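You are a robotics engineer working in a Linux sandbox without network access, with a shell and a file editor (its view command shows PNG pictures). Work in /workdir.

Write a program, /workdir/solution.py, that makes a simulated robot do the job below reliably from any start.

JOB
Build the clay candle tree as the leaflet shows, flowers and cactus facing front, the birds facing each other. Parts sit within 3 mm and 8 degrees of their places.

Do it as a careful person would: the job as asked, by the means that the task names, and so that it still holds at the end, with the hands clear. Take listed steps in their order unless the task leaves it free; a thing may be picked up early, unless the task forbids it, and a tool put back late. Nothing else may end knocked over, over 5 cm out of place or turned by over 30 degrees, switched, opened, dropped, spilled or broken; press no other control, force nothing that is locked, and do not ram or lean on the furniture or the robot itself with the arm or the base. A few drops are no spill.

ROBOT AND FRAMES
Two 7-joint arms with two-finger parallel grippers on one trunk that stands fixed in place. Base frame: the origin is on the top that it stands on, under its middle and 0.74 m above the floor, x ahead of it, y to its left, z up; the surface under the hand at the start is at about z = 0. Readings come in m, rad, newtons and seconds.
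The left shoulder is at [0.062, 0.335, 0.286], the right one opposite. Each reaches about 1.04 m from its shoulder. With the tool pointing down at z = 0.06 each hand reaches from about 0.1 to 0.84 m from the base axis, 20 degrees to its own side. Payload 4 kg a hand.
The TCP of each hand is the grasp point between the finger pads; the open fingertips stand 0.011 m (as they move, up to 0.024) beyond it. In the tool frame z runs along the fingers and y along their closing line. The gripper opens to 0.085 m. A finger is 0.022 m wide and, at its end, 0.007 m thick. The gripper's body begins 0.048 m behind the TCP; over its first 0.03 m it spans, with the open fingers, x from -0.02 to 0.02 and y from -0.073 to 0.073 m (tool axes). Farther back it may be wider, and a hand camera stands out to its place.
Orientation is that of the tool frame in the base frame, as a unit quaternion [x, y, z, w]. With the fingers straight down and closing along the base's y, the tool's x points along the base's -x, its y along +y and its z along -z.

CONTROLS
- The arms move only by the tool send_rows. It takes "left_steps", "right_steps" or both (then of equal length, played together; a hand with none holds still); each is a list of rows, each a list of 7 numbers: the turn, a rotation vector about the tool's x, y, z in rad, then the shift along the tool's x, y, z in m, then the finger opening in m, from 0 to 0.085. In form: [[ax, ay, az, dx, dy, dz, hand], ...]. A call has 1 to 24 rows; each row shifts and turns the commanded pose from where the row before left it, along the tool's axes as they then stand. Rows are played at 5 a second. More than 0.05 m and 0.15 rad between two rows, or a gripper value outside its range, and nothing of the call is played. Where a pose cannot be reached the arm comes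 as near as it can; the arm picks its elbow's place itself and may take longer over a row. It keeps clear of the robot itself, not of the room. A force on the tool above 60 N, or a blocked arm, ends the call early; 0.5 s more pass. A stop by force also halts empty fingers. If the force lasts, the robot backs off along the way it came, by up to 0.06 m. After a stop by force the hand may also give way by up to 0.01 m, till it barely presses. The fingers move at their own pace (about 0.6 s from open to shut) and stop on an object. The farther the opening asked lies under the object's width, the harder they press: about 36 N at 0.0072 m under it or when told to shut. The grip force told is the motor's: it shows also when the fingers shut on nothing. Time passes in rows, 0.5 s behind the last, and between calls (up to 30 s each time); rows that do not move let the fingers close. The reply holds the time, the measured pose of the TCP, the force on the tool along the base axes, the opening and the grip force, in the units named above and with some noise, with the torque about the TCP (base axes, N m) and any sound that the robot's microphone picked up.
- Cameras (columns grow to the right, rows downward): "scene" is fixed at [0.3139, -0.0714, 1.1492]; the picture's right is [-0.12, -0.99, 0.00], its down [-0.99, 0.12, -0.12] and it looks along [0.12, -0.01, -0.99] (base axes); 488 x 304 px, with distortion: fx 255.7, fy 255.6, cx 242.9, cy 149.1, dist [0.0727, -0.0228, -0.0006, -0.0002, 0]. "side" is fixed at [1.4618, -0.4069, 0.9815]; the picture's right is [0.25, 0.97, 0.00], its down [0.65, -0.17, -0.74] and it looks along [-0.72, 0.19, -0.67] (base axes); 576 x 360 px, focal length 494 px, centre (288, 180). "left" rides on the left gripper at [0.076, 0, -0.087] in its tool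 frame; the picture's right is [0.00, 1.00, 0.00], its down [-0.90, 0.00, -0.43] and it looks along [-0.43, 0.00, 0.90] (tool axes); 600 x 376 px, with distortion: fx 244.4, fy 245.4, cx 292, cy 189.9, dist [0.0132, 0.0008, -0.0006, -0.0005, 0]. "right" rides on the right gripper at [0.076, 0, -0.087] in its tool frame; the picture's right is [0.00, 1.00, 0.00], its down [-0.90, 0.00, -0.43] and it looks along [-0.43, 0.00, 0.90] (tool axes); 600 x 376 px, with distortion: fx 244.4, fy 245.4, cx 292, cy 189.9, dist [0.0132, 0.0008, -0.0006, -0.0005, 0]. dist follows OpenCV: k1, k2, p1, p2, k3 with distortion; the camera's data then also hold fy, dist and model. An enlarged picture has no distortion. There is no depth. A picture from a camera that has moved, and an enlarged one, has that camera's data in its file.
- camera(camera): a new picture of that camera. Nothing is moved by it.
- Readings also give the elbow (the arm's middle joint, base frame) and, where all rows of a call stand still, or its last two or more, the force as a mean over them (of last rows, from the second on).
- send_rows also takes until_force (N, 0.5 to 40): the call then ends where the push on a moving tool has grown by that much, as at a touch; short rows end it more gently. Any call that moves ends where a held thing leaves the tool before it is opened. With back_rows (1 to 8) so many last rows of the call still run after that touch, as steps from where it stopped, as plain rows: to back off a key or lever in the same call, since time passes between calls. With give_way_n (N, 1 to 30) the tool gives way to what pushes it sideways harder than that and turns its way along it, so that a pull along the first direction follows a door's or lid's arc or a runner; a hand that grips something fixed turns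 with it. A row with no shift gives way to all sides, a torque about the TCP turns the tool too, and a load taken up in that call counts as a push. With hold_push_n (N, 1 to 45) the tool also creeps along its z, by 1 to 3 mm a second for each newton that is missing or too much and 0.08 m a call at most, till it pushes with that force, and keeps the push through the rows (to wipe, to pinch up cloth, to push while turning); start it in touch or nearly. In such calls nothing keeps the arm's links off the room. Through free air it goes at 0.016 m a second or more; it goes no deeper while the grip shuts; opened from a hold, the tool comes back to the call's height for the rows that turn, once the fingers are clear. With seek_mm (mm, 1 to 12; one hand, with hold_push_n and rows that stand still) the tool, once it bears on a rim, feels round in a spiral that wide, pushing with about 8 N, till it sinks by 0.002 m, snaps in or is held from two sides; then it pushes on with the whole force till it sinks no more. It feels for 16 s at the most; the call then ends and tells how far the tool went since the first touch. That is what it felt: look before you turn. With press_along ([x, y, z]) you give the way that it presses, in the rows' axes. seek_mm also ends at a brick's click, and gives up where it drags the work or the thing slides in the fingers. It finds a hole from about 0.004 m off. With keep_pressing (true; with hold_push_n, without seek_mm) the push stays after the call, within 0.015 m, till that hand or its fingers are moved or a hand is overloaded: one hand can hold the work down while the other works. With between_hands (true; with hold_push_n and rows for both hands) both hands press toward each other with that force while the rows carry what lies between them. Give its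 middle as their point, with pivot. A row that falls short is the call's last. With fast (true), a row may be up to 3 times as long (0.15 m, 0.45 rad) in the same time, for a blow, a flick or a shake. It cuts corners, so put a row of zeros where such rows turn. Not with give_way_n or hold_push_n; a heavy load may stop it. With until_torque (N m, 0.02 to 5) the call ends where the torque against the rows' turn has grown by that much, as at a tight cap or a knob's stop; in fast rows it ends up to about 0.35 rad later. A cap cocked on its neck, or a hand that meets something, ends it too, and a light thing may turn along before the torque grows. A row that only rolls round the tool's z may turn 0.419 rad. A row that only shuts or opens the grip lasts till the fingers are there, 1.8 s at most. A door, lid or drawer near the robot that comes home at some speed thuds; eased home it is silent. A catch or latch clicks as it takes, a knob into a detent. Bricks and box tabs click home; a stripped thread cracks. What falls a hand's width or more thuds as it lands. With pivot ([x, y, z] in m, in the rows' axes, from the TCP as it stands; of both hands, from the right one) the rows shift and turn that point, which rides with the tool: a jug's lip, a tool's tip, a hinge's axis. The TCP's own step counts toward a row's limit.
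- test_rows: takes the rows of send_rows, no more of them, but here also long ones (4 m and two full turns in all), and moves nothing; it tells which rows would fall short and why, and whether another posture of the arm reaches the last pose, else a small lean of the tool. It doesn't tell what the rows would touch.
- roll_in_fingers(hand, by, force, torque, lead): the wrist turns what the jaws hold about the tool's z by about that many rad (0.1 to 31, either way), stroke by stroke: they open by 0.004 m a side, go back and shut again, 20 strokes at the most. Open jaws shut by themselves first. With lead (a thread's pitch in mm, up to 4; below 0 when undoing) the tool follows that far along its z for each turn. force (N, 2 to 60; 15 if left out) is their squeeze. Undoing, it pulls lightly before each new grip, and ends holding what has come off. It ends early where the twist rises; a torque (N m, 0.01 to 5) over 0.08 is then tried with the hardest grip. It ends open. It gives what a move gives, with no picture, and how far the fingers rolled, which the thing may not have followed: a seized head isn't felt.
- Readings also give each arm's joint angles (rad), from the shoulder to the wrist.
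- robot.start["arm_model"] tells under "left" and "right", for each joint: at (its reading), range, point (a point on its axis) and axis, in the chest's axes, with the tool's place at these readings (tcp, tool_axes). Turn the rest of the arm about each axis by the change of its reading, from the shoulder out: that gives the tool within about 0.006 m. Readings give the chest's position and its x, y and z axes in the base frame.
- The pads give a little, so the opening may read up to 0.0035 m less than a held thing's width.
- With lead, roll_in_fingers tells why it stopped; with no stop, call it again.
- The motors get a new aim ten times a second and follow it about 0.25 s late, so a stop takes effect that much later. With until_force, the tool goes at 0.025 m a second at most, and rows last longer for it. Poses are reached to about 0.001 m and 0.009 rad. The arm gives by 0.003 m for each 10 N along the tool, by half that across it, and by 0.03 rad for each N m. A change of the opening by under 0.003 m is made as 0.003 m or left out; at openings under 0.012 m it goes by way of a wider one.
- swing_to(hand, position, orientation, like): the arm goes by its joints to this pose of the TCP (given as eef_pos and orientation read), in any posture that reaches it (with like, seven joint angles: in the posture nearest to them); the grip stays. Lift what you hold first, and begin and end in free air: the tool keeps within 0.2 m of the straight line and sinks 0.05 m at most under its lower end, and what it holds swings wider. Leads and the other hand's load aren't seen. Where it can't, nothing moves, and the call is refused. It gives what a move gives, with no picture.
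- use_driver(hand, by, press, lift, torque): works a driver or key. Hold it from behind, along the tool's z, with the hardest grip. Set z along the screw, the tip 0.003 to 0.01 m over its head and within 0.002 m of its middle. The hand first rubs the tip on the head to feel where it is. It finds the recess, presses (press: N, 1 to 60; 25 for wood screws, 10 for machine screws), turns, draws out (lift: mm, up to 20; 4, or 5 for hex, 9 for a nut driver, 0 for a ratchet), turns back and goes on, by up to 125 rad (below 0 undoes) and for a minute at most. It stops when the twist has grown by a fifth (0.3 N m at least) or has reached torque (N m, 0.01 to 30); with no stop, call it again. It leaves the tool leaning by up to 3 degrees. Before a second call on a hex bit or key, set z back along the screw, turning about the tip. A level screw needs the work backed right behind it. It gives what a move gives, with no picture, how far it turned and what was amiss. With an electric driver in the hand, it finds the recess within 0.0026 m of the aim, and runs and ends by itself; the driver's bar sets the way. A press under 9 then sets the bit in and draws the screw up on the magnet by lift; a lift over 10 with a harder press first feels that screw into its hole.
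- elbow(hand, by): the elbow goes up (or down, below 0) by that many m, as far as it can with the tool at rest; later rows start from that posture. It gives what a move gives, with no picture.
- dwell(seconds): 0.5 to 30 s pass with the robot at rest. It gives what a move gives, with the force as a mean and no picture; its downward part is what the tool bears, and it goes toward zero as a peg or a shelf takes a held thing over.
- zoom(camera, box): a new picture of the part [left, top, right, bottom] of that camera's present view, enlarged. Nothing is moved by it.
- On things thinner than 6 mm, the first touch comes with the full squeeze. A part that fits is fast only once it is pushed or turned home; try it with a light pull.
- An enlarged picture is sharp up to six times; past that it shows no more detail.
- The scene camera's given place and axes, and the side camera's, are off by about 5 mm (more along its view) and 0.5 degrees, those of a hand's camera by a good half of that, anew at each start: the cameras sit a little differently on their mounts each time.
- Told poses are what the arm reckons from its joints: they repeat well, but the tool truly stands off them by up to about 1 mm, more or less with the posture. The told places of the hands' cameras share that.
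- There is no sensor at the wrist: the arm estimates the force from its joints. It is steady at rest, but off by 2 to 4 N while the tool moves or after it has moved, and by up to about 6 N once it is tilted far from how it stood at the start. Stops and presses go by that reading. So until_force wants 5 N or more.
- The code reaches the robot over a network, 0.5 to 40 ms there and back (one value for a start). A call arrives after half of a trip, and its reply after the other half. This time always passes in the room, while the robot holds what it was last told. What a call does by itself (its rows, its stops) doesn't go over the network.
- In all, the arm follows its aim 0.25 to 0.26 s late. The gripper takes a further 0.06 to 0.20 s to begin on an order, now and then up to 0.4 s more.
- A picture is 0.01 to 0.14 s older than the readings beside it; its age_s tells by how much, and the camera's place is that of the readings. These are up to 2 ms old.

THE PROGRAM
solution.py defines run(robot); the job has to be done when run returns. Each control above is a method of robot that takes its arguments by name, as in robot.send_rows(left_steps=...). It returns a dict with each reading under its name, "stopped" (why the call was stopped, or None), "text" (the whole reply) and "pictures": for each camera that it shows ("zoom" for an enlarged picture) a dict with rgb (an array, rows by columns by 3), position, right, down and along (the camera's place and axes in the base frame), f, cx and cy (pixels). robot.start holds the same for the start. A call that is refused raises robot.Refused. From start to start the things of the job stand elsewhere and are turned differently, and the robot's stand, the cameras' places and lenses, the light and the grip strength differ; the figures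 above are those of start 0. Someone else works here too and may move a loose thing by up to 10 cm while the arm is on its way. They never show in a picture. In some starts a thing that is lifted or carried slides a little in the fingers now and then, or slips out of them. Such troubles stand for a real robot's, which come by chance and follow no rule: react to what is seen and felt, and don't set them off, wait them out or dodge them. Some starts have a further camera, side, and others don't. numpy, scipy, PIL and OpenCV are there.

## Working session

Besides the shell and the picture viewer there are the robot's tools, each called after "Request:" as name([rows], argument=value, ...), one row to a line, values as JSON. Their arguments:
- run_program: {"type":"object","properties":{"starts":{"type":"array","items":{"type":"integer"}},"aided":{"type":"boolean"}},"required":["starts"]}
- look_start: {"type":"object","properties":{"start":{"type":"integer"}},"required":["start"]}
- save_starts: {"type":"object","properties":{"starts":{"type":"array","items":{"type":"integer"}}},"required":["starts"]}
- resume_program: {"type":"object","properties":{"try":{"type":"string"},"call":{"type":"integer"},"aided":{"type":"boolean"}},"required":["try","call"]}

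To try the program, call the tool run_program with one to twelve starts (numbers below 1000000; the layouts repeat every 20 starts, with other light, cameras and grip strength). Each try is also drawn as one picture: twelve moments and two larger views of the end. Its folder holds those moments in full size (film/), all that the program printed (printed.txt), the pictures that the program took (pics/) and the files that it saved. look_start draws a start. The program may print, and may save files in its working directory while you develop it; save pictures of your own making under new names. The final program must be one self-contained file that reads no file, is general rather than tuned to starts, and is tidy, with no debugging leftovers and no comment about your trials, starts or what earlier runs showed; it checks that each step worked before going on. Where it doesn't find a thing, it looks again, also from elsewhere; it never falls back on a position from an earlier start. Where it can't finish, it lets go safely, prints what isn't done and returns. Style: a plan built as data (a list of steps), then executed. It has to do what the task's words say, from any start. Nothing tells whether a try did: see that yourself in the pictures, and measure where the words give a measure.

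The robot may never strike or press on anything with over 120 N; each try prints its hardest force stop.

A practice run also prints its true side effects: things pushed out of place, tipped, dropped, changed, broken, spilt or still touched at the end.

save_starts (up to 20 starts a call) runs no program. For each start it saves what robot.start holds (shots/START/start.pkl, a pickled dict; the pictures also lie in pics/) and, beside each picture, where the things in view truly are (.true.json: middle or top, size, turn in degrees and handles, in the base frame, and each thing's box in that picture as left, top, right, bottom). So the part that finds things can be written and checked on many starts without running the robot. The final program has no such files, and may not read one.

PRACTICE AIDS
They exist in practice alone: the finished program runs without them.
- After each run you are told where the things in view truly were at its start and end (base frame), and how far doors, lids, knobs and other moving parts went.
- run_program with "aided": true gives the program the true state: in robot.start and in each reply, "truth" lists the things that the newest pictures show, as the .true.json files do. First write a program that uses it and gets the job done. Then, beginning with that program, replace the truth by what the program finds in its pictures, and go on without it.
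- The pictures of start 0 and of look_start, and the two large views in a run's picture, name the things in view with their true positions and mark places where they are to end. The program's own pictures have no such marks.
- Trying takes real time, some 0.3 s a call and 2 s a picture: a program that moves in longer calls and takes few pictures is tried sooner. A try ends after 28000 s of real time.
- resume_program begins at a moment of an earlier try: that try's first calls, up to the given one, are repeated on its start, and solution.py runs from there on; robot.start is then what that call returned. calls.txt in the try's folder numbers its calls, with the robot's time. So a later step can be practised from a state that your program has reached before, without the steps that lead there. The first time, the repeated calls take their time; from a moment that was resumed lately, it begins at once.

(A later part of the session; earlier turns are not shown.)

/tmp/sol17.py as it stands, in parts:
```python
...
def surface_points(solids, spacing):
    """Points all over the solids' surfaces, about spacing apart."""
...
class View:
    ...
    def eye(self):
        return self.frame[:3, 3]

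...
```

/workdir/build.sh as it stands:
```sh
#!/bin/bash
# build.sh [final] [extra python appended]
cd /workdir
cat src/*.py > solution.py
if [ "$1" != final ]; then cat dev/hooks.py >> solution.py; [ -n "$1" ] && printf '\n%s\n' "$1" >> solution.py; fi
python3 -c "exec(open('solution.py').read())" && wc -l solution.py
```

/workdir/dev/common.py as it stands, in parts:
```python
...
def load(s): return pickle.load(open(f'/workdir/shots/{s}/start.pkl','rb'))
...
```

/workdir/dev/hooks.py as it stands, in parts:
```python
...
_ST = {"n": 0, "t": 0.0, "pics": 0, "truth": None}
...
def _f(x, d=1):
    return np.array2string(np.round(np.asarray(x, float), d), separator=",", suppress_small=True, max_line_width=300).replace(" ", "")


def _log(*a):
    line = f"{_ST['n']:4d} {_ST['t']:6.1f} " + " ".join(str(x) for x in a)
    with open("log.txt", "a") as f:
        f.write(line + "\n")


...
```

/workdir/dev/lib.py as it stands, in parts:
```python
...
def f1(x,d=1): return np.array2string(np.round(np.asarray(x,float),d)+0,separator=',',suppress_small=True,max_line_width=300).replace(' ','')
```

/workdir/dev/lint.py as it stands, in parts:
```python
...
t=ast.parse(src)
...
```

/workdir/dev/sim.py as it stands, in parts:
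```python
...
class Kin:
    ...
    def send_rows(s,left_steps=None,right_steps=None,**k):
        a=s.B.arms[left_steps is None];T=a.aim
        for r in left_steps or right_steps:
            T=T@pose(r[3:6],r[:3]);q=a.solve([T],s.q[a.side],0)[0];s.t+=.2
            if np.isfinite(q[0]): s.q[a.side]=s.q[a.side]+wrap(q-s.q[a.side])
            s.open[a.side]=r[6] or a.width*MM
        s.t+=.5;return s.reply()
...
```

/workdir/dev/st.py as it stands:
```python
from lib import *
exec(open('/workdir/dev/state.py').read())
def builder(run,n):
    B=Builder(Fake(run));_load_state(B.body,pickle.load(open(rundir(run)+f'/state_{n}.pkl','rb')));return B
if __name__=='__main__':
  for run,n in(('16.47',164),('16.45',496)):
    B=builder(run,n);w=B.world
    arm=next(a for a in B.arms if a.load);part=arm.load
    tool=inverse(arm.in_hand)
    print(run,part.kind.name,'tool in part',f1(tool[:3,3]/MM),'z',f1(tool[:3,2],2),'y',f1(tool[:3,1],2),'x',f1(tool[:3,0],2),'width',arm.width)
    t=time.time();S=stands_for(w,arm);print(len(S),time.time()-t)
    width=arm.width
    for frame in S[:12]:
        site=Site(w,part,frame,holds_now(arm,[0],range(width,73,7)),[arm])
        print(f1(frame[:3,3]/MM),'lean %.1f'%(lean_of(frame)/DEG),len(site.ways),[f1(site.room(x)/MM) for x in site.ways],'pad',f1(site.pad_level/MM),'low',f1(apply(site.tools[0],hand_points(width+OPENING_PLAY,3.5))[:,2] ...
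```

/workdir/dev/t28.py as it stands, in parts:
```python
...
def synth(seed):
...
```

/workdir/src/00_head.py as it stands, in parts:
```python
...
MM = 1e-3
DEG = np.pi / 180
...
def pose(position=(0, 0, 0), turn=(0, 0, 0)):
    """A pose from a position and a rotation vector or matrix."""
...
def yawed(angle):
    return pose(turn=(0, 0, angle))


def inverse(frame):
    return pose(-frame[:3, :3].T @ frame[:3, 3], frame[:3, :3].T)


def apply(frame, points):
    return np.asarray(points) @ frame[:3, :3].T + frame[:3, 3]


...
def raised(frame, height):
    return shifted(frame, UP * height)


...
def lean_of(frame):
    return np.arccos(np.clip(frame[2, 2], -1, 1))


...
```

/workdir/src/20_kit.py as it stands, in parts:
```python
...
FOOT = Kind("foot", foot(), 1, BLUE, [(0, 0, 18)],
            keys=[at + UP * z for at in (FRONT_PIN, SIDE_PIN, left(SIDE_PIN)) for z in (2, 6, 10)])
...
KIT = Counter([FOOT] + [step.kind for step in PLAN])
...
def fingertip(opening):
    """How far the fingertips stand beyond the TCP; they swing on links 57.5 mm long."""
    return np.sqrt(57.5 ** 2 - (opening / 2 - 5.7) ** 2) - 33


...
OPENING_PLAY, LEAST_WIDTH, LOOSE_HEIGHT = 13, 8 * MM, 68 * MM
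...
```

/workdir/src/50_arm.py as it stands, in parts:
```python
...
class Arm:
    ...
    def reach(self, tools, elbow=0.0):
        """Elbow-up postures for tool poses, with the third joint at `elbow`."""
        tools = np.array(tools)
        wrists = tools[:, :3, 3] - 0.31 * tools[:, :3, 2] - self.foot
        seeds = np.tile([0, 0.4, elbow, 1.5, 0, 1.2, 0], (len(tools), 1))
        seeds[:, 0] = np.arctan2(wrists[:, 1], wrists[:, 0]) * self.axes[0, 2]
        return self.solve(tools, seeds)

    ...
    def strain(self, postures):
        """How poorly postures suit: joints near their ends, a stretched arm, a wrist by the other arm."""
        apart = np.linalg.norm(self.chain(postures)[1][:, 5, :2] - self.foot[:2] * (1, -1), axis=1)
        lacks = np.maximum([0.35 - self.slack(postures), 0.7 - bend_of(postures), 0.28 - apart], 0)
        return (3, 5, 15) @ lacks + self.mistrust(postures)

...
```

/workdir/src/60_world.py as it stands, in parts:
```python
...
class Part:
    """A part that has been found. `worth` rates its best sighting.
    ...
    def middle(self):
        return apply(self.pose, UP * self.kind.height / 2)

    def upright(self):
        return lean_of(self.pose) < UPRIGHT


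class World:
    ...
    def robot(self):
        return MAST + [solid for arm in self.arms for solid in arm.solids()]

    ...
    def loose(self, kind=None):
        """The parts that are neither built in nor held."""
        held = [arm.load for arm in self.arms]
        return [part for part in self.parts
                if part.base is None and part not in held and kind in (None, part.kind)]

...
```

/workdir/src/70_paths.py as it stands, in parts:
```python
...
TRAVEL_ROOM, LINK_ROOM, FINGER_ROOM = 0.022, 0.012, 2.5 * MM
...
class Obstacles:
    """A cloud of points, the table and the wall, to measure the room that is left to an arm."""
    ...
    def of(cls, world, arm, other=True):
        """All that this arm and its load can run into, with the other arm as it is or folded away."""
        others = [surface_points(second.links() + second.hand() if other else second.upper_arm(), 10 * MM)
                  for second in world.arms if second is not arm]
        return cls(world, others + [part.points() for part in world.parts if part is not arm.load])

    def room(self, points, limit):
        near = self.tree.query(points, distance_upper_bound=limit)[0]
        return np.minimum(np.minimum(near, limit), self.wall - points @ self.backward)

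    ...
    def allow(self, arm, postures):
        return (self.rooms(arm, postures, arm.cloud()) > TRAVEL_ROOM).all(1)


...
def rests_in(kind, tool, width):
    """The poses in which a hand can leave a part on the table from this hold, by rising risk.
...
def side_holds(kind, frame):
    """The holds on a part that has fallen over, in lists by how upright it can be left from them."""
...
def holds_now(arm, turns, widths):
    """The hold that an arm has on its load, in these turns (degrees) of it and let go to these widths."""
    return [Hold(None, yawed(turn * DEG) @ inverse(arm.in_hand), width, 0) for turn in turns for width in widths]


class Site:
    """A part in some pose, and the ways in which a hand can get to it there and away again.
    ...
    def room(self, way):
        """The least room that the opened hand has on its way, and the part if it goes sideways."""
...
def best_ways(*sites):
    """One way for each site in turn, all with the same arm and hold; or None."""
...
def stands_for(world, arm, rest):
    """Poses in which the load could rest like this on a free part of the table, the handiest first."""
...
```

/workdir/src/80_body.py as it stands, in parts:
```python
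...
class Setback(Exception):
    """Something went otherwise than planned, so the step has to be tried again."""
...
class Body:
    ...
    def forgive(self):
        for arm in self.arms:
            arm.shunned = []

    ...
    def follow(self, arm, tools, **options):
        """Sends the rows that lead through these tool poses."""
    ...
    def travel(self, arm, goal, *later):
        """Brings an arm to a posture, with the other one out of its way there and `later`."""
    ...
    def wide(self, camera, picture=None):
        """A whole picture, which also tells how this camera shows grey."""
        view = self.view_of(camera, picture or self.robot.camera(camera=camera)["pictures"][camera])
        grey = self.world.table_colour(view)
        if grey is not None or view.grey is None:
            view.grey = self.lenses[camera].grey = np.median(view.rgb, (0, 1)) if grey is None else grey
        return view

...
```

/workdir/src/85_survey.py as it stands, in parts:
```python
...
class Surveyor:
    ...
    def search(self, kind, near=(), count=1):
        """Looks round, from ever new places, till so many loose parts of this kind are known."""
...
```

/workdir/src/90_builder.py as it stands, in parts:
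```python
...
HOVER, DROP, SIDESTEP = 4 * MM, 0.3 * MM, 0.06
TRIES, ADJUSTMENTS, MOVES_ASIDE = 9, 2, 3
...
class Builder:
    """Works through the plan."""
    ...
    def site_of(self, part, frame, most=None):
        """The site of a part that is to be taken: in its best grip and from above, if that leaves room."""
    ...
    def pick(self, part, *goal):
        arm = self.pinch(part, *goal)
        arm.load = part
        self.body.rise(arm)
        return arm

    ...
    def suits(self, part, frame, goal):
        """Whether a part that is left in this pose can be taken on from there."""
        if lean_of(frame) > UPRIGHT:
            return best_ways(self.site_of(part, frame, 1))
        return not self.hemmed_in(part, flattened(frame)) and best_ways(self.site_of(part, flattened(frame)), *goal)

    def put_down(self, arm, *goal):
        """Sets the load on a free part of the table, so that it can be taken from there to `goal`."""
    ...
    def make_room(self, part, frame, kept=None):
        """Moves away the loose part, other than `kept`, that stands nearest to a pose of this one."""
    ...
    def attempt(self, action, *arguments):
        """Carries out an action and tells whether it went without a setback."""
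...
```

```bash
cd /workdir/dev; cat > t30.py <<'EOF'
from t28 import *
B=synth(1);w=B.world;w.parts=[w.built['foot']];w.built['foot'].pose=pose((.9,.9,0));w.leaflet=pose((2,2,0));w.unexplored=LOOSE_HEIGHT
for k in KIT:
    if k is FOOT or (sys.argv[1:] and k.name not in sys.argv[1:]): continue
    fine=surface_points(k.solids,.7*MM)
    for f in k.falls:
        f=pose((.4,0,0))@yawed(np.pi/2)@f;part=Part(k,f,1)
        ch=side_holds(k,f);out=[]
        for hs in ch[:3]:
            site=Site(w,part,f,hs,w.arms)
            ok=list({id(x.hold):x.hold for x in site.ways if site.room(x)>FINGER_ROOM}.values())
            ways=best_ways(site)
            if not ways: out.append('none');continue
            h=ways[0].hold;r,rest=rests_in(k,h.tool,h.width)[0]
            T=f@h.tool;P=apply(inverse(h.tool),fine)/MM;tip=fingertip(h.width);P=P[(abs(P[:,0])<11)&(P[:,2]<tip)&(abs(P[:,1])<h.width/2+6)]
            c=P[P[:,1]>P[:,1].max()-.15]
            out.append('%d/%d: room%.1f tilt%.0f w%.1f x%.0f..%.0f bite%.1f -> lean%.0f drop%.1f slant%.0f'%(len(ok),len(hs),site.room(ways[0])/MM,np.arccos(min(-T[2,2],1))/DEG,np.ptp(P[:,1]),c[:,0].min(),c[:,0].max(),tip-c[:,2].min(),lean_of(rest)/DEG,apply(rest,k.points)[:,2].min()/MM,np.arccos(min(-(rest@h.tool)[2,2],1))/DEG))
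        print(k.name,'L%.0f'%(lean_of(f)/DEG),*out,sep=' | ')
EOF
../py t30.py
```

```text
cactus | L98 | 7/9: room5.7 tilt45 w20.9 x-11..-11 bite11.9 -> lean5 drop0.7 slant48 | 2/2: room6.1 tilt35 w19.8 x-11..8 bite10.3 -> lean14 drop0.8 slant49 | 23/23: room6.5 tilt0 w19.7 x-4..9 bite11.3 -> lean98 drop0.0 slant0
pineapple | L85 | 15/17: room6.8 tilt30 w24.8 x-3..1 bite9.5 -> lean3 drop0.0 slant52 | 3/3: room6.7 tilt15 w24.8 x-3..1 bite10.0 -> lean16 drop0.0 slant54 | 20/21: room6.7 tilt0 w24.8 x-3..1 bite9.9 -> lean85 drop0.0 slant0
long bough | L90 | 5/18: room3.7 tilt0 w37.6 x-10..-10 bite10.1 -> lean16 drop0.0 slant74 | 2/2: room3.8 tilt5 w37.6 x-11..-10 bite10.1 -> lean20 drop0.0 slant75 | 11/21: room3.8 tilt5 w37.6 x10..11 bite10.1 -> lean90 drop0.0 slant5
long bough | L102 | 2/13: room3.1 tilt45 w37.6 x9..11 bite5.8 -> lean4 drop0.0 slant53 | 1/3: room2.9 tilt5 w37.6 x-11..-9 bite10.1 -> lean24 drop0.0 slant73 | 7/22: room3.4 tilt0 w37.6 x9..11 bite10.2 -> lean90 drop0.0 slant12
yellow flower | L101 | 2/9: room3.3 tilt25 w19.7 x-9..4 bite7.8 -> lean11 drop1.6 slant65 | 1/2: room3.3 tilt20 w19.7 x-9..4 bite8.3 -> lean17 drop1.3 slant64 | 23/23: room5.0 tilt30 w19.7 x-4..7 bite11.7 -> lean101 drop0.0 slant30
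pink flower | L101 | 2/9: room3.3 tilt25 w19.7 x-9..4 bite7.8 -> lean11 drop1.6 slant65 | 1/2: room3.3 tilt20 w19.7 x-9..4 bite8.3 -> lean17 drop1.3 slant64 | 23/23: room5.0 tilt30 w19.7 x-4..7 bite11.7 -> lean101 drop0.0 slant30
tall bead | L90 | 18/19: room6.7 tilt35 w37.6 x-10..11 bite16.2 -> lean4 drop0.0 slant51 | 2/2: room6.7 tilt10 w37.6 x-11..11 bite12.0 -> lean24 drop2.6 slant56 | 20/20: room6.7 tilt0 w37.6 x-11..11 bite10.1 -> lean90 drop0.0 slant0
short bough | L90 | 22/40: room3.9 tilt15 w21.8 x7..11 bite9.9 -> lean16 drop0.0 slant59 | 4/4: room4.4 tilt5 w21.8 x7..11 bite9.7 -> lean24 drop0.0 slant61 | 20/40: room4.5 tilt0 w21.8 x8..10 bite9.6 -> lean90 drop0.0 slant0
short bough | L106 | 14/20: room5.3 tilt40 w21.8 x7..11 bite3.8 -> lean4 drop0.2 slant62 | 3/4: room2.7 tilt20 w21.8 x7..10 bite9.5 -> lean24 drop1.5 slant62 | 19/44: room3.9 tilt0 w21.8 x7..11 bite9.5 -> lean90 drop0.0 slant16
short bough | L122 | 2/44: room2.7 tilt20 w21.8 x7..11 bite4.0 -> lean90 drop0.0 slant12 | none | none
short bead | L90 | 16/17: room6.7 tilt40 w37.6 x-3..11 bite10.7 -> lean4 drop0.0 slant46 | 3/3: room6.7 tilt15 w37.6 x-2..11 bite10.5 -> lean24 drop0.0 slant51 | 21/21: room6.7 tilt0 w37.6 x-2..10 bite10.1 -> lean90 drop0.0 slant0
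bird | L88 | 5/15: room4.2 tilt15 w34.1 x11..11 bite9.3 -> lean8 drop0.0 slant65 | 2/2: room4.6 tilt5 w34.1 x11..11 bite8.0 -> lean17 drop0.0 slant66 | 15/15: room4.8 tilt0 w34.1 x-8..-7 bite9.2 -> lean88 drop0.0 slant0
bird | L88 | 11/15: room5.4 tilt20 w34.9 x11..11 bite14.6 -> lean3 drop0.0 slant65 | 2/2: room6.4 tilt5 w34.1 x7..8 bite9.6 -> lean17 drop0.0 slant66 | 15/15: room6.7 tilt0 w34.1 x-11..-11 bite8.2 -> lean88 drop0.0 slant0
cup | L60 | 26/27: room6.6 tilt10 w42.0 x-2..2 bite10.7 -> lean0 drop0.0 slant50 | 3/3: room6.6 tilt10 w42.0 x-2..2 bite10.7 -> lean18 drop0.0 slant52 | 11/11: room6.6 tilt15 w42.0 x-2..2 bite10.6 -> lean60 drop0.0 slant15
cup | L117 | 4/5: room6.6 tilt50 w42.0 x-2..2 bite10.7 -> lean3 drop0.0 slant64 | 2/2: room6.6 tilt30 w42.0 x-2..2 bite10.4 -> lean18 drop0.0 slant69 | 16/16: room6.6 tilt10 w42.0 x-2..2 bite9.8 -> lean60 drop0.0 slant47
cup | L180 | none | 192/192: room6.7 tilt15 w42.0 x-3..2 bite9.8 -> lean117 drop0.0 slant48 | 24/24: room6.7 tilt10 w42.0 x-3..2 bite9.7 -> lean180 drop0.0 slant10
candle | L90 | 9/9: room6.7 tilt30 w17.7 x-11..7 bite10.5 -> lean2 drop0.3 slant58 | 2/2: room6.7 tilt5 w17.7 x-10..11 bite9.4 -> lean10 drop0.0 slant75 | 19/19: room6.7 tilt0 w17.7 x-10..10 bite9.4 -> lean90 drop0.0 slant0
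```

```bash
cd /workdir; cat > dev/right.py <<'EOF'
def _work(self):
    if not any(self.attempt(self.eyes.get_ready) for _ in range(TRIES)):
        return
    w, rng = self.world, np.random.default_rng(int(abs(self.body.robot.start["pictures"]["scene"]["position"][0]) * 1e6))
    kinds = [k for k in KIT if k is not FOOT and (not _KINDS or k.name in _KINDS)]

    def drop(kind):
        self.eyes.search(kind)
        part = next((p for p in w.loose(kind) if p.upright() and best_ways(self.site_of(p, p.pose))), None)
        if not part:
            raise Setback("none to take")
        arm = self.pick(part)
        for frame in stands_for(w, arm, np.eye(4))[:60]:
            frame = raised(frame, rng.uniform(0.09, 0.14)) @ pose(turn=(rng.choice([-1, 1]) * rng.uniform(0.6, 0.9), 0, 0))
            q = arm.reach([frame @ inverse(arm.in_hand)])
            if np.isfinite(q[0, 0]) and arm.strain(q)[0] < 1 and Obstacles.of(w, arm, False).allow(arm, q)[0]:
                break
        else:
            return self.put_down(arm)
        self.body.travel(arm, q[0])
        _log("NOTE DROP", kind.name, _f(arm.load.pose[:3, 3] / MM, 0))
        self.body.robot.send_rows(**{arm.side + "_steps": [[0] * 6 + [arm.width * MM + 0.012]] * 3})
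        self.body.follow(arm, [arm.aim])

    def right(part):
        if not best_ways(self.site_of(part, part.pose)):
            return self.make_room(part, part.pose, part)
        self.put_down(self.pick(part))

    given_up = []
    for i in rng.permutation(len(kinds))[:_NK]:
        kind = kinds[i]
        _log("STEP", kind.name, "cpu %.0f" % (_time.process_time() - _T0))
        self.attempt(drop, kind)
        story = []
        for n in range(6):
            any(self.attempt(self.clear_up) for _ in range(3))
            if any(a.load for a in self.arms):
                _log("RESULT", kind.name, "STUCK", *story)
                return
            lying = [p for p in w.loose() if not p.upright() and not any(np.linalg.norm(p.middle() - g) < 0.02 for g in given_up)]
            if not lying:
                break
            story.append("%s%.0f" % ("" if lying[0].kind is kind else lying[0].kind.name, lean_of(lying[0].pose) / DEG))
            story[-1] += "" if self.attempt(right, lying[0]) else "!"
        given_up += [p.middle() for p in lying]
        self.body.wide("scene")
        _log("RESULT", kind.name, "FAIL" if lying else "ok", *story, "| lying:", *[f"{t['name']}:{t['tilt']}" for t in _ST["truth"] if t["tilt"] > 20])
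        self.body.forgive()
Builder.work = _work
EOF
./build.sh "_KINDS, _NK = (), 8
$(cat dev/right.py)"; python3 dev/lint.py | tail
```

```text
2595 solution.py
undefined []
unused ['run']
unread attrs ['force']
unknown attrs ['astype']
long 8 lines 2326
```

Request:
run_program(starts=[1,2,3,4,6,7], aided=true)

```text
start 1: the program ran to its end; ended at 1332 s after 603 calls; force stops 0; side effects: tree high on the floor; picture: runs/018_start1/film.png
truly, at the start (base frame, m): clay tree foot middle [0.355, -0.216, 0.103], turned 118.0 degrees; long bough middle [0.476, -0.009, 0.028], turned 139.0 degrees; tall bead middle [0.468, -0.426, 0.021], turned 76.0 degrees; short bough middle [0.662, -0.224, 0.025], turned 126.0 degrees; short bead middle [0.146, -0.166, 0.011], turned 161.0 degrees; clay cactus middle [0.314, 0.124, 0.029], turned 81.0 degrees; clay pineapple middle [0.292, 0.028, 0.027], turned -127.0 degrees; clay pineapple middle [0.212, 0.229, 0.027], turned 153.0 degrees; yellow clay flower middle [0.578, -0.295, 0.025], turned 141.0 degrees; yellow clay flower middle [0.16, -0.008, 0.025], turned -73.0 degrees; pink clay flower middle [0.508, -0.301, 0.025], turned 165.0 degrees; pink clay flower middle [0.24, -0.058, 0.025], turned 163.0 degrees; clay bird middle [0.631, -0.334, 0.023], turned 142.0 degrees; clay bird middle [0.135, 0.061, 0.023], turned 107.0 degrees; candle cup middle [0.43, -0.077, 0.018], turned 42.0 degrees; candle cup middle [0.311, -0.029, 0.018], turned 54.0 degrees
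truly, at the end (base frame, m): clay tree foot middle [0.355, -0.216, 0.103], turned 118.0 degrees; long bough middle [0.645, -0.261, 0.028], turned 156.0 degrees; tall bead middle [0.468, -0.426, 0.021], turned 76.0 degrees; short bough middle [0.721, 0.003, -0.715], turned -105.0 degrees; short bead middle [0.146, -0.166, 0.011], turned 161.0 degrees; clay cactus middle [0.314, 0.124, 0.029], turned 81.0 degrees; clay pineapple middle [0.537, -0.087, 0.027], turned -47.0 degrees; clay pineapple middle [0.212, 0.229, 0.027], turned 153.0 degrees; yellow clay flower middle [0.578, -0.295, 0.025], turned 141.0 degrees; yellow clay flower middle [0.165, -0.038, 0.008], turned -49.0 degrees; pink clay flower middle [0.508, -0.301, 0.025], turned 165.0 degrees; pink clay flower middle [-0.111, -0.132, 0.008], turned 80.0 degrees; clay bird middle [0.721, -0.379, 0.01], turned 162.0 degrees; clay bird middle [0.135, 0.061, 0.023], turned 107.0 degrees; candle cup middle [0.432, -0.052, 0.018], turned 19.0 degrees; candle cup middle [0.311, -0.029, 0.018], turned 54.0 degrees

start 2: the program ran to its end; ended at 1328 s after 627 calls; force stops 0; side effects: tree short on the floor; tree cup0 is still touched; picture: runs/018_start2/film.png
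truly, at the start (base frame, m): clay tree foot middle [0.299, -0.157, 0.103], turned -83.0 degrees; long bough middle [0.459, -0.088, 0.028], turned 138.0 degrees; tall bead middle [0.498, -0.242, 0.021], turned -145.0 degrees; short bough middle [0.749, -0.297, 0.025], turned 177.0 degrees; short bead middle [0.151, 0.277, 0.011], turned -14.0 degrees; clay cactus middle [0.328, 0.07, 0.029], turned 107.0 degrees; clay pineapple middle [0.115, 0.046, 0.027], turned -18.0 degrees; clay pineapple middle [0.023, 0.1, 0.027], turned -146.0 degrees; yellow clay flower middle [0.587, -0.238, 0.025], turned 135.0 degrees; yellow clay flower middle [0.08, -0.035, 0.025], turned 166.0 degrees; pink clay flower middle [0.416, -0.268, 0.025], turned 166.0 degrees; pink clay flower middle [0.287, 0.045, 0.025], turned 142.0 degrees; clay bird middle [0.591, -0.324, 0.023], turned 118.0 degrees; clay bird middle [0.196, 0.142, 0.023], turned 129.0 degrees; candle cup middle [0.386, -0.356, 0.018], turned -63.0 degrees; candle cup middle [0.113, -0.235, 0.018], turned -180.0 degrees
truly, at the end (base frame, m): clay tree foot middle [0.299, -0.157, 0.103], turned -83.0 degrees; long bough middle [0.722, -0.475, 0.028], turned 15.0 degrees; tall bead middle [0.477, -0.156, 0.021], turned 136.0 degrees; short bough middle [0.749, -0.297, 0.025], turned 177.0 degrees; short bead middle [0.666, 0.146, -0.729], turned -35.0 degrees; clay cactus middle [0.328, 0.07, 0.029], turned 107.0 degrees; clay pineapple middle [0.407, -0.012, 0.027], turned -122.0 degrees; clay pineapple middle [0.023, 0.1, 0.027], turned -146.0 degrees; yellow clay flower middle [0.569, -0.118, 0.008], turned 30.0 degrees; yellow clay flower middle [0.08, -0.035, 0.025], turned 166.0 degrees; pink clay flower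 middle [0.464, -0.295, 0.008], turned 135.0 degrees; pink clay flower middle [0.287, 0.045, 0.025], turned 142.0 degrees; clay bird middle [0.198, 0.273, 0.023], turned -104.0 degrees; clay bird middle [0.196, 0.142, 0.023], turned 129.0 degrees; candle cup middle [0.386, -0.356, 0.074], turned -63.0 degrees; candle cup middle [0.113, -0.235, 0.018], turned -180.0 degrees

start 3: the program ran to its end; ended at 1335 s after 651 calls; force stops 0; side effects: none; picture: runs/018_start3/film.png
truly, at the start (base frame, m): clay tree foot middle [0.299, -0.182, 0.103], turned 133.0 degrees; long bough middle [0.46, -0.034, 0.028], turned 143.0 degrees; tall bead middle [0.425, -0.249, 0.021], turned -118.0 degrees; short bough middle [0.691, -0.216, 0.025], turned 146.0 degrees; short bead middle [0.225, 0.241, 0.011], turned 114.0 degrees; clay cactus middle [0.226, 0.156, 0.029], turned 121.0 degrees; clay pineapple middle [0.407, -0.114, 0.027], turned -56.0 degrees; yellow clay flower middle [0.627, -0.256, 0.025], turned -110.0 degrees; yellow clay flower middle [0.093, -0.026, 0.025], turned 138.0 degrees; pink clay flower middle [0.432, -0.383, 0.025], turned 164.0 degrees; pink clay flower middle [0.13, 0.028, 0.025], turned 135.0 degrees; clay bird middle [0.651, -0.349, 0.023], turned 143.0 degrees; clay bird middle [0.159, 0.092, 0.023], turned 136.0 degrees; candle cup middle [0.723, -0.438, 0.018], turned -25.0 degrees; candle cup middle [0.163, -0.056, 0.018], turned 50.0 degrees; candle cup middle [0.532, -0.389, 0.018], turned -125.0 degrees
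truly, at the end (base frame, m): clay tree foot middle [0.299, -0.182, 0.103], turned 133.0 degrees; long bough middle [0.65, -0.301, 0.028], turned 178.0 degrees; tall bead middle [0.222, 0.036, 0.021], turned -82.0 degrees; short bough middle [-0.123, -0.197, 0.025], turned 180.0 degrees; short bead middle [0.656, -0.554, 0.011], turned 135.0 degrees; clay cactus middle [0.33, 0.109, 0.007], turned -39.0 degrees; clay pineapple middle [0.164, 0.215, 0.027], turned -162.0 degrees; clay pineapple middle [0.407, -0.114, 0.027], turned -56.0 degrees; yellow clay flower middle [0.627, -0.256, 0.025], turned -110.0 degrees; yellow clay flower middle [0.093, -0.026, 0.025], turned 138.0 degrees; pink clay flower middle [0.335, -0.011, 0.008], turned 111.0 degrees; pink clay flower middle [0.13, 0.028, 0.025], turned 135.0 degrees; clay bird middle [0.513, -0.126, 0.023], turned -166.0 degrees; clay bird middle [0.159, 0.092, 0.023], turned 136.0 degrees; candle cup middle [0.723, -0.438, 0.018], turned -25.0 degrees; candle cup middle [0.163, -0.056, 0.018], turned 50.0 degrees

start 4: the program ran to its end; ended at 333 s after 171 calls; force stops 0; side effects: tree cup0 is still touched; picture: runs/018_start4/film.png
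truly, at the start (base frame, m): clay tree foot middle [0.336, -0.274, 0.103], turned 137.0 degrees; long bough middle [0.48, -0.108, 0.028], turned 131.0 degrees; tall bead middle [0.442, -0.197, 0.021], turned 163.0 degrees; short bough middle [0.694, -0.326, 0.025], turned 110.0 degrees; short bead middle [0.211, 0.116, 0.011], turned 112.0 degrees; clay cactus middle [0.287, 0.079, 0.029], turned -101.0 degrees; clay pineapple middle [0.347, 0.096, 0.027], turned -108.0 degrees; clay pineapple middle [0.014, 0.17, 0.027], turned -79.0 degrees; yellow clay flower middle [0.518, -0.299, 0.025], turned 143.0 degrees; yellow clay flower middle [0.152, -0.198, 0.025], turned 137.0 degrees; pink clay flower middle [0.521, -0.387, 0.025], turned 79.0 degrees; pink clay flower middle [0.181, -0.081, 0.025], turned 141.0 degrees; clay bird middle [0.649, -0.424, 0.023], turned 115.0 degrees; clay bird middle [0.172, 0.034, 0.023], turned 120.0 degrees; candle cup middle [0.619, -0.672, 0.018], turned -70.0 degrees; candle cup middle [0.317, -0.09, 0.018], turned 142.0 degrees
truly, at the end (base frame, m): clay tree foot middle [0.336, -0.274, 0.103], turned 137.0 degrees; long bough middle [0.576, -0.207, 0.019], turned 115.0 degrees; tall bead middle [0.442, -0.197, 0.021], turned 163.0 degrees; short bough middle [0.694, -0.326, 0.025], turned 110.0 degrees; short bead middle [0.211, 0.116, 0.011], turned 112.0 degrees; clay cactus middle [0.287, 0.079, 0.029], turned -101.0 degrees; clay pineapple middle [0.347, 0.096, 0.027], turned -108.0 degrees; clay pineapple middle [0.014, 0.17, 0.027], turned -79.0 degrees; yellow clay flower middle [0.518, -0.299, 0.025], turned 143.0 degrees; yellow clay flower middle [0.152, -0.198, 0.025], turned 137.0 degrees; pink clay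 flower middle [0.521, -0.387, 0.025], turned 79.0 degrees; pink clay flower middle [0.181, -0.081, 0.025], turned 141.0 degrees; clay bird middle [0.649, -0.424, 0.023], turned 115.0 degrees; clay bird middle [0.172, 0.034, 0.023], turned 120.0 degrees; candle cup middle [0.402, -0.008, 0.075], turned 11.0 degrees; candle cup middle [0.317, -0.09, 0.018], turned 142.0 degrees

start 6: the program ran to its end; ended at 167 s after 82 calls; force stops 0; side effects: tree cup0 is still touched; picture: runs/018_start6/film.png
truly, at the start (base frame, m): clay tree foot middle [0.3, -0.102, 0.103], turned 39.0 degrees; long bough middle [0.49, 0.018, 0.028], turned 131.0 degrees; tall bead middle [0.393, -0.267, 0.021], turned -64.0 degrees; short bough middle [0.727, -0.302, 0.025], turned 131.0 degrees; short bead middle [0.054, 0.216, 0.011], turned 179.0 degrees; clay cactus middle [0.131, 0.114, 0.029], turned 168.0 degrees; clay pineapple middle [0.222, 0.272, 0.027], turned 18.0 degrees; clay pineapple middle [0.121, 0.269, 0.027], turned 152.0 degrees; yellow clay flower middle [0.622, -0.24, 0.025], turned 139.0 degrees; yellow clay flower middle [0.095, -0.07, 0.025], turned 47.0 degrees; pink clay flower middle [0.583, -0.195, 0.025], turned 123.0 degrees; pink clay flower middle [0.19, -0.005, 0.025], turned 118.0 degrees; clay bird middle [0.551, -0.4, 0.023], turned 157.0 degrees; clay bird middle [0.088, 0.053, 0.023], turned 170.0 degrees; candle cup middle [0.457, -0.193, 0.018], turned -29.0 degrees; candle cup middle [0.236, 0.186, 0.018], turned 160.0 degrees
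truly, at the end (base frame, m): clay tree foot middle [0.3, -0.102, 0.103], turned 39.0 degrees; long bough middle [0.49, 0.018, 0.028], turned 131.0 degrees; tall bead middle [0.393, -0.267, 0.021], turned -64.0 degrees; short bough middle [0.751, -0.454, 0.016], turned 136.0 degrees; short bead middle [0.054, 0.216, 0.011], turned 179.0 degrees; clay cactus middle [0.131, 0.114, 0.029], turned 168.0 degrees; clay pineapple middle [0.222, 0.272, 0.027], turned 18.0 degrees; clay pineapple middle [0.121, 0.269, 0.027], turned 152.0 degrees; yellow clay flower middle [0.622, -0.24, 0.025], turned 139.0 degrees; yellow clay flower middle [0.095, -0.07, 0.025], turned 47.0 degrees; pink clay flower middle [0.583, -0.195, 0.025], turned 123.0 degrees; pink clay flower middle [0.19, -0.005, 0.025], turned 118.0 degrees; clay bird middle [0.551, -0.4, 0.023], turned 157.0 degrees; clay bird middle [0.088, 0.053, 0.023], turned 170.0 degrees; candle cup middle [0.457, -0.192, 0.074], turned -29.0 degrees; candle cup middle [0.236, 0.186, 0.018], turned 160.0 degrees

start 7: the program ran to its end; ended at 1527 s after 616 calls; force stops 0; side effects: tree high on the floor; tree cup1 is still touched; picture: runs/018_start7/film.png
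truly, at the start (base frame, m): clay tree foot middle [0.343, -0.217, 0.103], turned -41.0 degrees; long bough middle [0.475, -0.062, 0.028], turned 143.0 degrees; tall bead middle [0.199, -0.129, 0.021], turned -144.0 degrees; short bough middle [0.664, -0.251, 0.025], turned 132.0 degrees; short bead middle [0.134, -0.029, 0.011], turned 50.0 degrees; clay cactus middle [0.26, 0.116, 0.029], turned 110.0 degrees; clay pineapple middle [0.057, 0.067, 0.027], turned 60.0 degrees; clay pineapple middle [0.311, 0.072, 0.027], turned 117.0 degrees; yellow clay flower middle [0.538, -0.229, 0.025], turned 160.0 degrees; yellow clay flower middle [0.215, 0.017, 0.025], turned 117.0 degrees; pink clay flower middle [0.555, -0.323, 0.025], turned 102.0 degrees; pink clay flower middle [0.203, -0.042, 0.025], turned 123.0 degrees; clay bird middle [0.545, -0.414, 0.023], turned 155.0 degrees; clay bird middle [0.18, 0.127, 0.023], turned 69.0 degrees; candle cup middle [0.455, -0.351, 0.018], turned -70.0 degrees; candle cup middle [0.275, -0.087, 0.018], turned 67.0 degrees
truly, at the end (base frame, m): clay tree foot middle [0.343, -0.217, 0.103], turned -41.0 degrees; long bough middle [0.451, 0.054, 0.01], turned 162.0 degrees; tall bead middle [0.199, -0.129, 0.021], turned -144.0 degrees; short bough middle [1.047, -0.136, -0.721], turned -171.0 degrees; short bead middle [0.134, -0.029, 0.011], turned 50.0 degrees; clay cactus middle [-0.159, -0.142, 0.007], turned 17.0 degrees; clay pineapple middle [0.057, 0.067, 0.027], turned 60.0 degrees; clay pineapple middle [0.771, -0.442, 0.027], turned -21.0 degrees; yellow clay flower middle [0.5, -0.119, 0.015], turned -9.0 degrees; yellow clay flower middle [0.215, 0.017, 0.025], turned 117.0 degrees; pink clay flower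 middle [0.555, -0.323, 0.025], turned 102.0 degrees; pink clay flower middle [0.203, -0.042, 0.025], turned 123.0 degrees; clay bird middle [0.487, -0.02, 0.023], turned 30.0 degrees; clay bird middle [0.18, 0.127, 0.023], turned 69.0 degrees; candle cup middle [0.455, -0.351, 0.018], turned -70.0 degrees; candle cup middle [0.275, -0.086, 0.075], turned 67.0 degrees
```

```bash
cd /workdir; for s in 1 2 3 4 6 7; do echo == $s; grep -E "RESULT" runs/018_start$s/log.txt | sed 's/clay //g' | awk '{$2="";print}' | cut -d'|' -f1 | tr '\n' ';'; echo; done; cd dev; python3 sum.py 18 3 6 | sed 's/E [^|]*|//g' | cut -c1-2500
```

```text
== 1
167  RESULT bird FAIL 88 88! 93! 91! 93! 91! ;295  RESULT pink flower FAIL 101 98! 99! 99! 101 99! ;313  RESULT long bough ok ;347  RESULT short bough ok ;408  RESULT candle FAIL 90! 92 92! 92! 92! 92! ;457  RESULT cup ok 116 ;497  RESULT pineapple ok 85 ;600  RESULT yellow flower FAIL 101! 101 98 99! 99! 99! ;
== 2
180  RESULT yellow flower FAIL cup117! cup178 101 99! 101 101! ;287  RESULT short bead FAIL yellow flower101 yellow flower99! yellow flower101! yellow flower99 yellow flower99! yellow flower101! ;327  RESULT pineapple ok 85 ;369  RESULT tall bead ok 90 ;498  RESULT pink flower FAIL 101! 99! 99! 99! 97! 97! ;564  RESULT bird ok 88! 93! 91! 93 ;614  RESULT candle ok 90 ;625  RESULT cup STUCK;
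== 3
107  RESULT bird ok 88 88 ;228  RESULT pink flower FAIL 101 99! 99! 99! 99! 101! ;248  RESULT candle ok ;385  RESULT cactus FAIL 98! 101 99 100 100 100 ;403  RESULT long bough ok ;443  RESULT short bead ok 90! cactus98! ;520  RESULT short bough ok 90! ;649  RESULT tall bead FAIL short bead90! short bead90! cactus98 cactus100! cactus98! cactus100 ;
== 4
171  RESULT long bough STUCK cup60 cup178 cup177 cup178 cup132!;
== 6
71  RESULT short bough ok 90! 127! 127! ;82  RESULT cup STUCK;
== 7
104  RESULT pineapple ok cup117 85 ;286  RESULT cactus FAIL 98 101! 100 99! 100 99! ;331  RESULT long bough ok ;367  RESULT short bough ok ;453  RESULT yellow flower FAIL 101! 101! 101! 101! 101! 101! ;563  RESULT candle ok 90! 90! 90 short bough122! short bough90! ;603  RESULT bird ok 88 ;615  RESULT cup STUCK;
== 3: placed 0; 651 1335.0 END cpu 470 | 59:N DROP bird [513,-196,110] | 61:N miss bird[513,-196]0.60L | 61:the part slipped out (bird) | 66:N make_room bird[473,-76]0.50L 1 | 76:N put_down long bough 0 | 95:N put_down bird 0 | 103: 130:N DROP pink flower [407,52,118] | 132:N miss pink_flower[407,51]0.60L | 132:the part slipped out (pink flower) | 141: 143:N put_down pink flower 0 | 161:the fingers did not get hold of the pink flower (pink flower) x3 | 204: 206:N put_down pink flower 0 | 214: 216:N miss pink_flower[371,15]0.00 | 216:the pink flower is not where it was (pink flower) | 227:the fingers did not get hold of the pink flower (pink flower) | 241:N DROP candle [443,16,113] | 243:N miss candle[443,16]0.60L | 243:the part slipped out (candle) | 258:N DROP cactus [302,86,110] | 260:N miss cactus[301,86]0.60L | 260:the part slipped out (cactus) | 284:the cactus does not keep still (cactus) | 293:N put_down cactus 0 x5 | 381: 398:N DROP long bough [655,-338,127] | 400:N miss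 long_bough[655,-338]0.60L | 400:the part slipped out (long bough) | 413:N DROP short bead [266,193,130] | 415: 415:N miss short_bead[266,192]0.60L | 415:the part slipped out (short bead) | 427:N put_down short bead 0 | 427:there is no free way (short bead) | 427:N put_down short bead 0 | 427:there is no free way (short bead) | 427:N put_down short bead 0 | 434: 436:the short bead is not where it was (short bead) | 442:the cactus is not where it was (short bead) | 456:N DROP short bough [266,51,101] | 458:N miss short_bough[266,51]0.60L | 458:the part slipped out (short bough) | 480:N miss short_bough[418,-49]0.50L | 480:the short bough is not where it was (short bough) | 519:no short bough is to be seen (short bough) | 531:N DROP tall bead [231,16,123] | 533:N miss tall_bead[231,16]0.60L | 533:the part slipped out (tall bead) | 540:N make_room short_bead[369,126]0.26L 1 | 551:N put_down cactus 0 | 557: touch(tall bead) | 558: 560:N miss cactus[337,-20]0.00 | 560:the cactus is not where it was (tall bead) | 563:N miss short_bead[369,126]0.26L | 563:the short bead is not where it was (tall bead) | 582:N put_down cactus 0 x2 | touch(tall bead) | 610: 613:N miss cactus[301,86]0.00L | 613:the cactus is not where it was (tall bead) | 622:there is no way to take the cactus (tall bead) | 622:N make_room cactus[312,88]0.60L 1 | 635:N put_down short bough 0 | 645:E short bough [-123,-203,28] -> [-123,-197,25] yaw 175.0 180.0 tilt 0
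== 6: placed 0; 82  166.7 END cpu 173 | 52:N DROP short bough [689,-514,116] | 54:N miss short_bough[689,-515]0.60L | 54:the part slipped out (short bough) | 66:there is no way to take the short bough (short bough) | 66:N make_room short_bough[736,-469]0.60L 1 | 68:there is no room to move the short bough (short bough) | 68:N make_room short_bough[736,-469]0.60L 1 | 70:there is no room to move the short bough (short bough) | 82:N put_down cup 0 | 82:there is no place for the cup (cup) | 82:N put_down cup 0 | 82:there is no place for the cup (cup) | 82:N put_down cup 0 | 82:there is no place for the cup (cup) | 82:N put_down cup 0 | 82:there is no place for the cup (cup) | 82:N put_down cup 0 | 82:there is no place for the cup (cup)
```

```bash
cd /workdir/dev; cat > /tmp/t.py <<'EOF'
from st import *
B=builder('18.6','82_put');w=B.world
arm=next(a for a in B.arms if a.load);part=arm.load;tool=inverse(arm.in_hand)
print(f1(tool[:3,3]/MM),f1(tool[:3,2],2))
R=rests_in(part.kind,tool,arm.width);print([(round(r,2),round(lean_of(f)/DEG)) for r,f in R])
S=stands_for(w,arm,R[0][1]);print(len(S))
holds=holds_now(arm,[0],range(arm.width,73,7))
for frame in S[:5]:
    site=Site(w,part,frame,holds,[arm]);print(f1(frame[:3,3]/MM),len(site.ways),[f1(site.room(x)/MM) for x in site.ways],bool(best_ways(site)),bool(B.suits(part,frame,())))
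EOF
cp /tmp/t.py t31.py; ../py t31.py; grep -E "^ *(7[5-9]|8[0-2]) " ../runs/018_start6/log.txt | cut -c1-170 | head -14
```

```text
[0.1,-0.6,9.] [-0.01,-0.05,1.]
[(np.float64(31.42), 180)]
903
[473.8,-162.7,36.] 5 ['6.7', '8.', '8.', '8.', '8.'] True False
[473.8,-162.7,36.] 5 ['6.7', '8.', '8.', '8.', '8.'] True False
[473.8,-162.7,36.] 5 ['6.7', '8.', '8.', '8.', '8.'] True False
[474.4,-233.5,36.] 5 ['6.7', '8.', '8.', '8.', '8.'] True False
[473.8,-162.7,36.] 5 ['6.7', '8.', '8.', '8.', '8.'] True False
  76  155.3   fit cup 1 agree 0.92 moved [0.2,1.,-0.2][-0.,-0.1,0.] at [457.6,-192.5,-0.2] yaw 0.0 lean 0.1
  76  155.3   fit cup 1 agree 0.92 moved [-0.3,0.,-0.2][-0.,-0.1,0.] at [457.6,-192.5,-0.2] yaw 0.0 lean 0.1
  76  155.3   fit cup 1 agree 0.48 moved [-0.2,0.1,0.2][1.1,0.4,1.] at [438.5,-192.3,7.8] yaw -89.9 lean 58.9
  76  155.3   fit cup 1 agree 0.90 moved [-0.1,-1.4,2.2][-13.8,0.3,-0.1] at [472.4,-192.6,28.6] yaw 89.8 lean 130.8
  76  155.3   fit cup 1 agree 0.94 moved [0.2,-1.1,-0.2][-1.8,-0.5,-5.2] at [455.4,-192.6,36.2] yaw -84.8 lean 178.1
  77  160.0   grip l 0.055 -> 0.0557 drift [-0.4,-0.1,-0.7][-0.1,-0.,0.]
  78  160.9   straight l 19.5 err [-0.5,0.4,0.5] [0.,0.,0.] F [1.3,0.,-0.9] 
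  79  163.7   straight l 57.2 err [-0.2,0.4,0.2] [0.,-0.1,0.] F [1.,0.4,0.3] {'until_force': 8}
  80  165.3   grip l 0 -> 0.0411 drift [-0.1,0.,-0.1][0.,0.,0.]
  81  165.3   fit cup 1 agree 0.64 moved [-0.6,-0.9,-2.2][-5.9,0.4,3.9] at [456.3,-192.,38.4] yaw -88.7 lean 172.3
  82  166.7   straight l 56.4 err [-0.3,0.7,-0.2] [0.,-0.1,0.] F [0.5,-0.1,-0.4] 
  82  166.7 NOTE put_down cup 0
  82  166.7 SETBACK there is no place for the cup
  82  166.7 NOTE put_down cup 0
```

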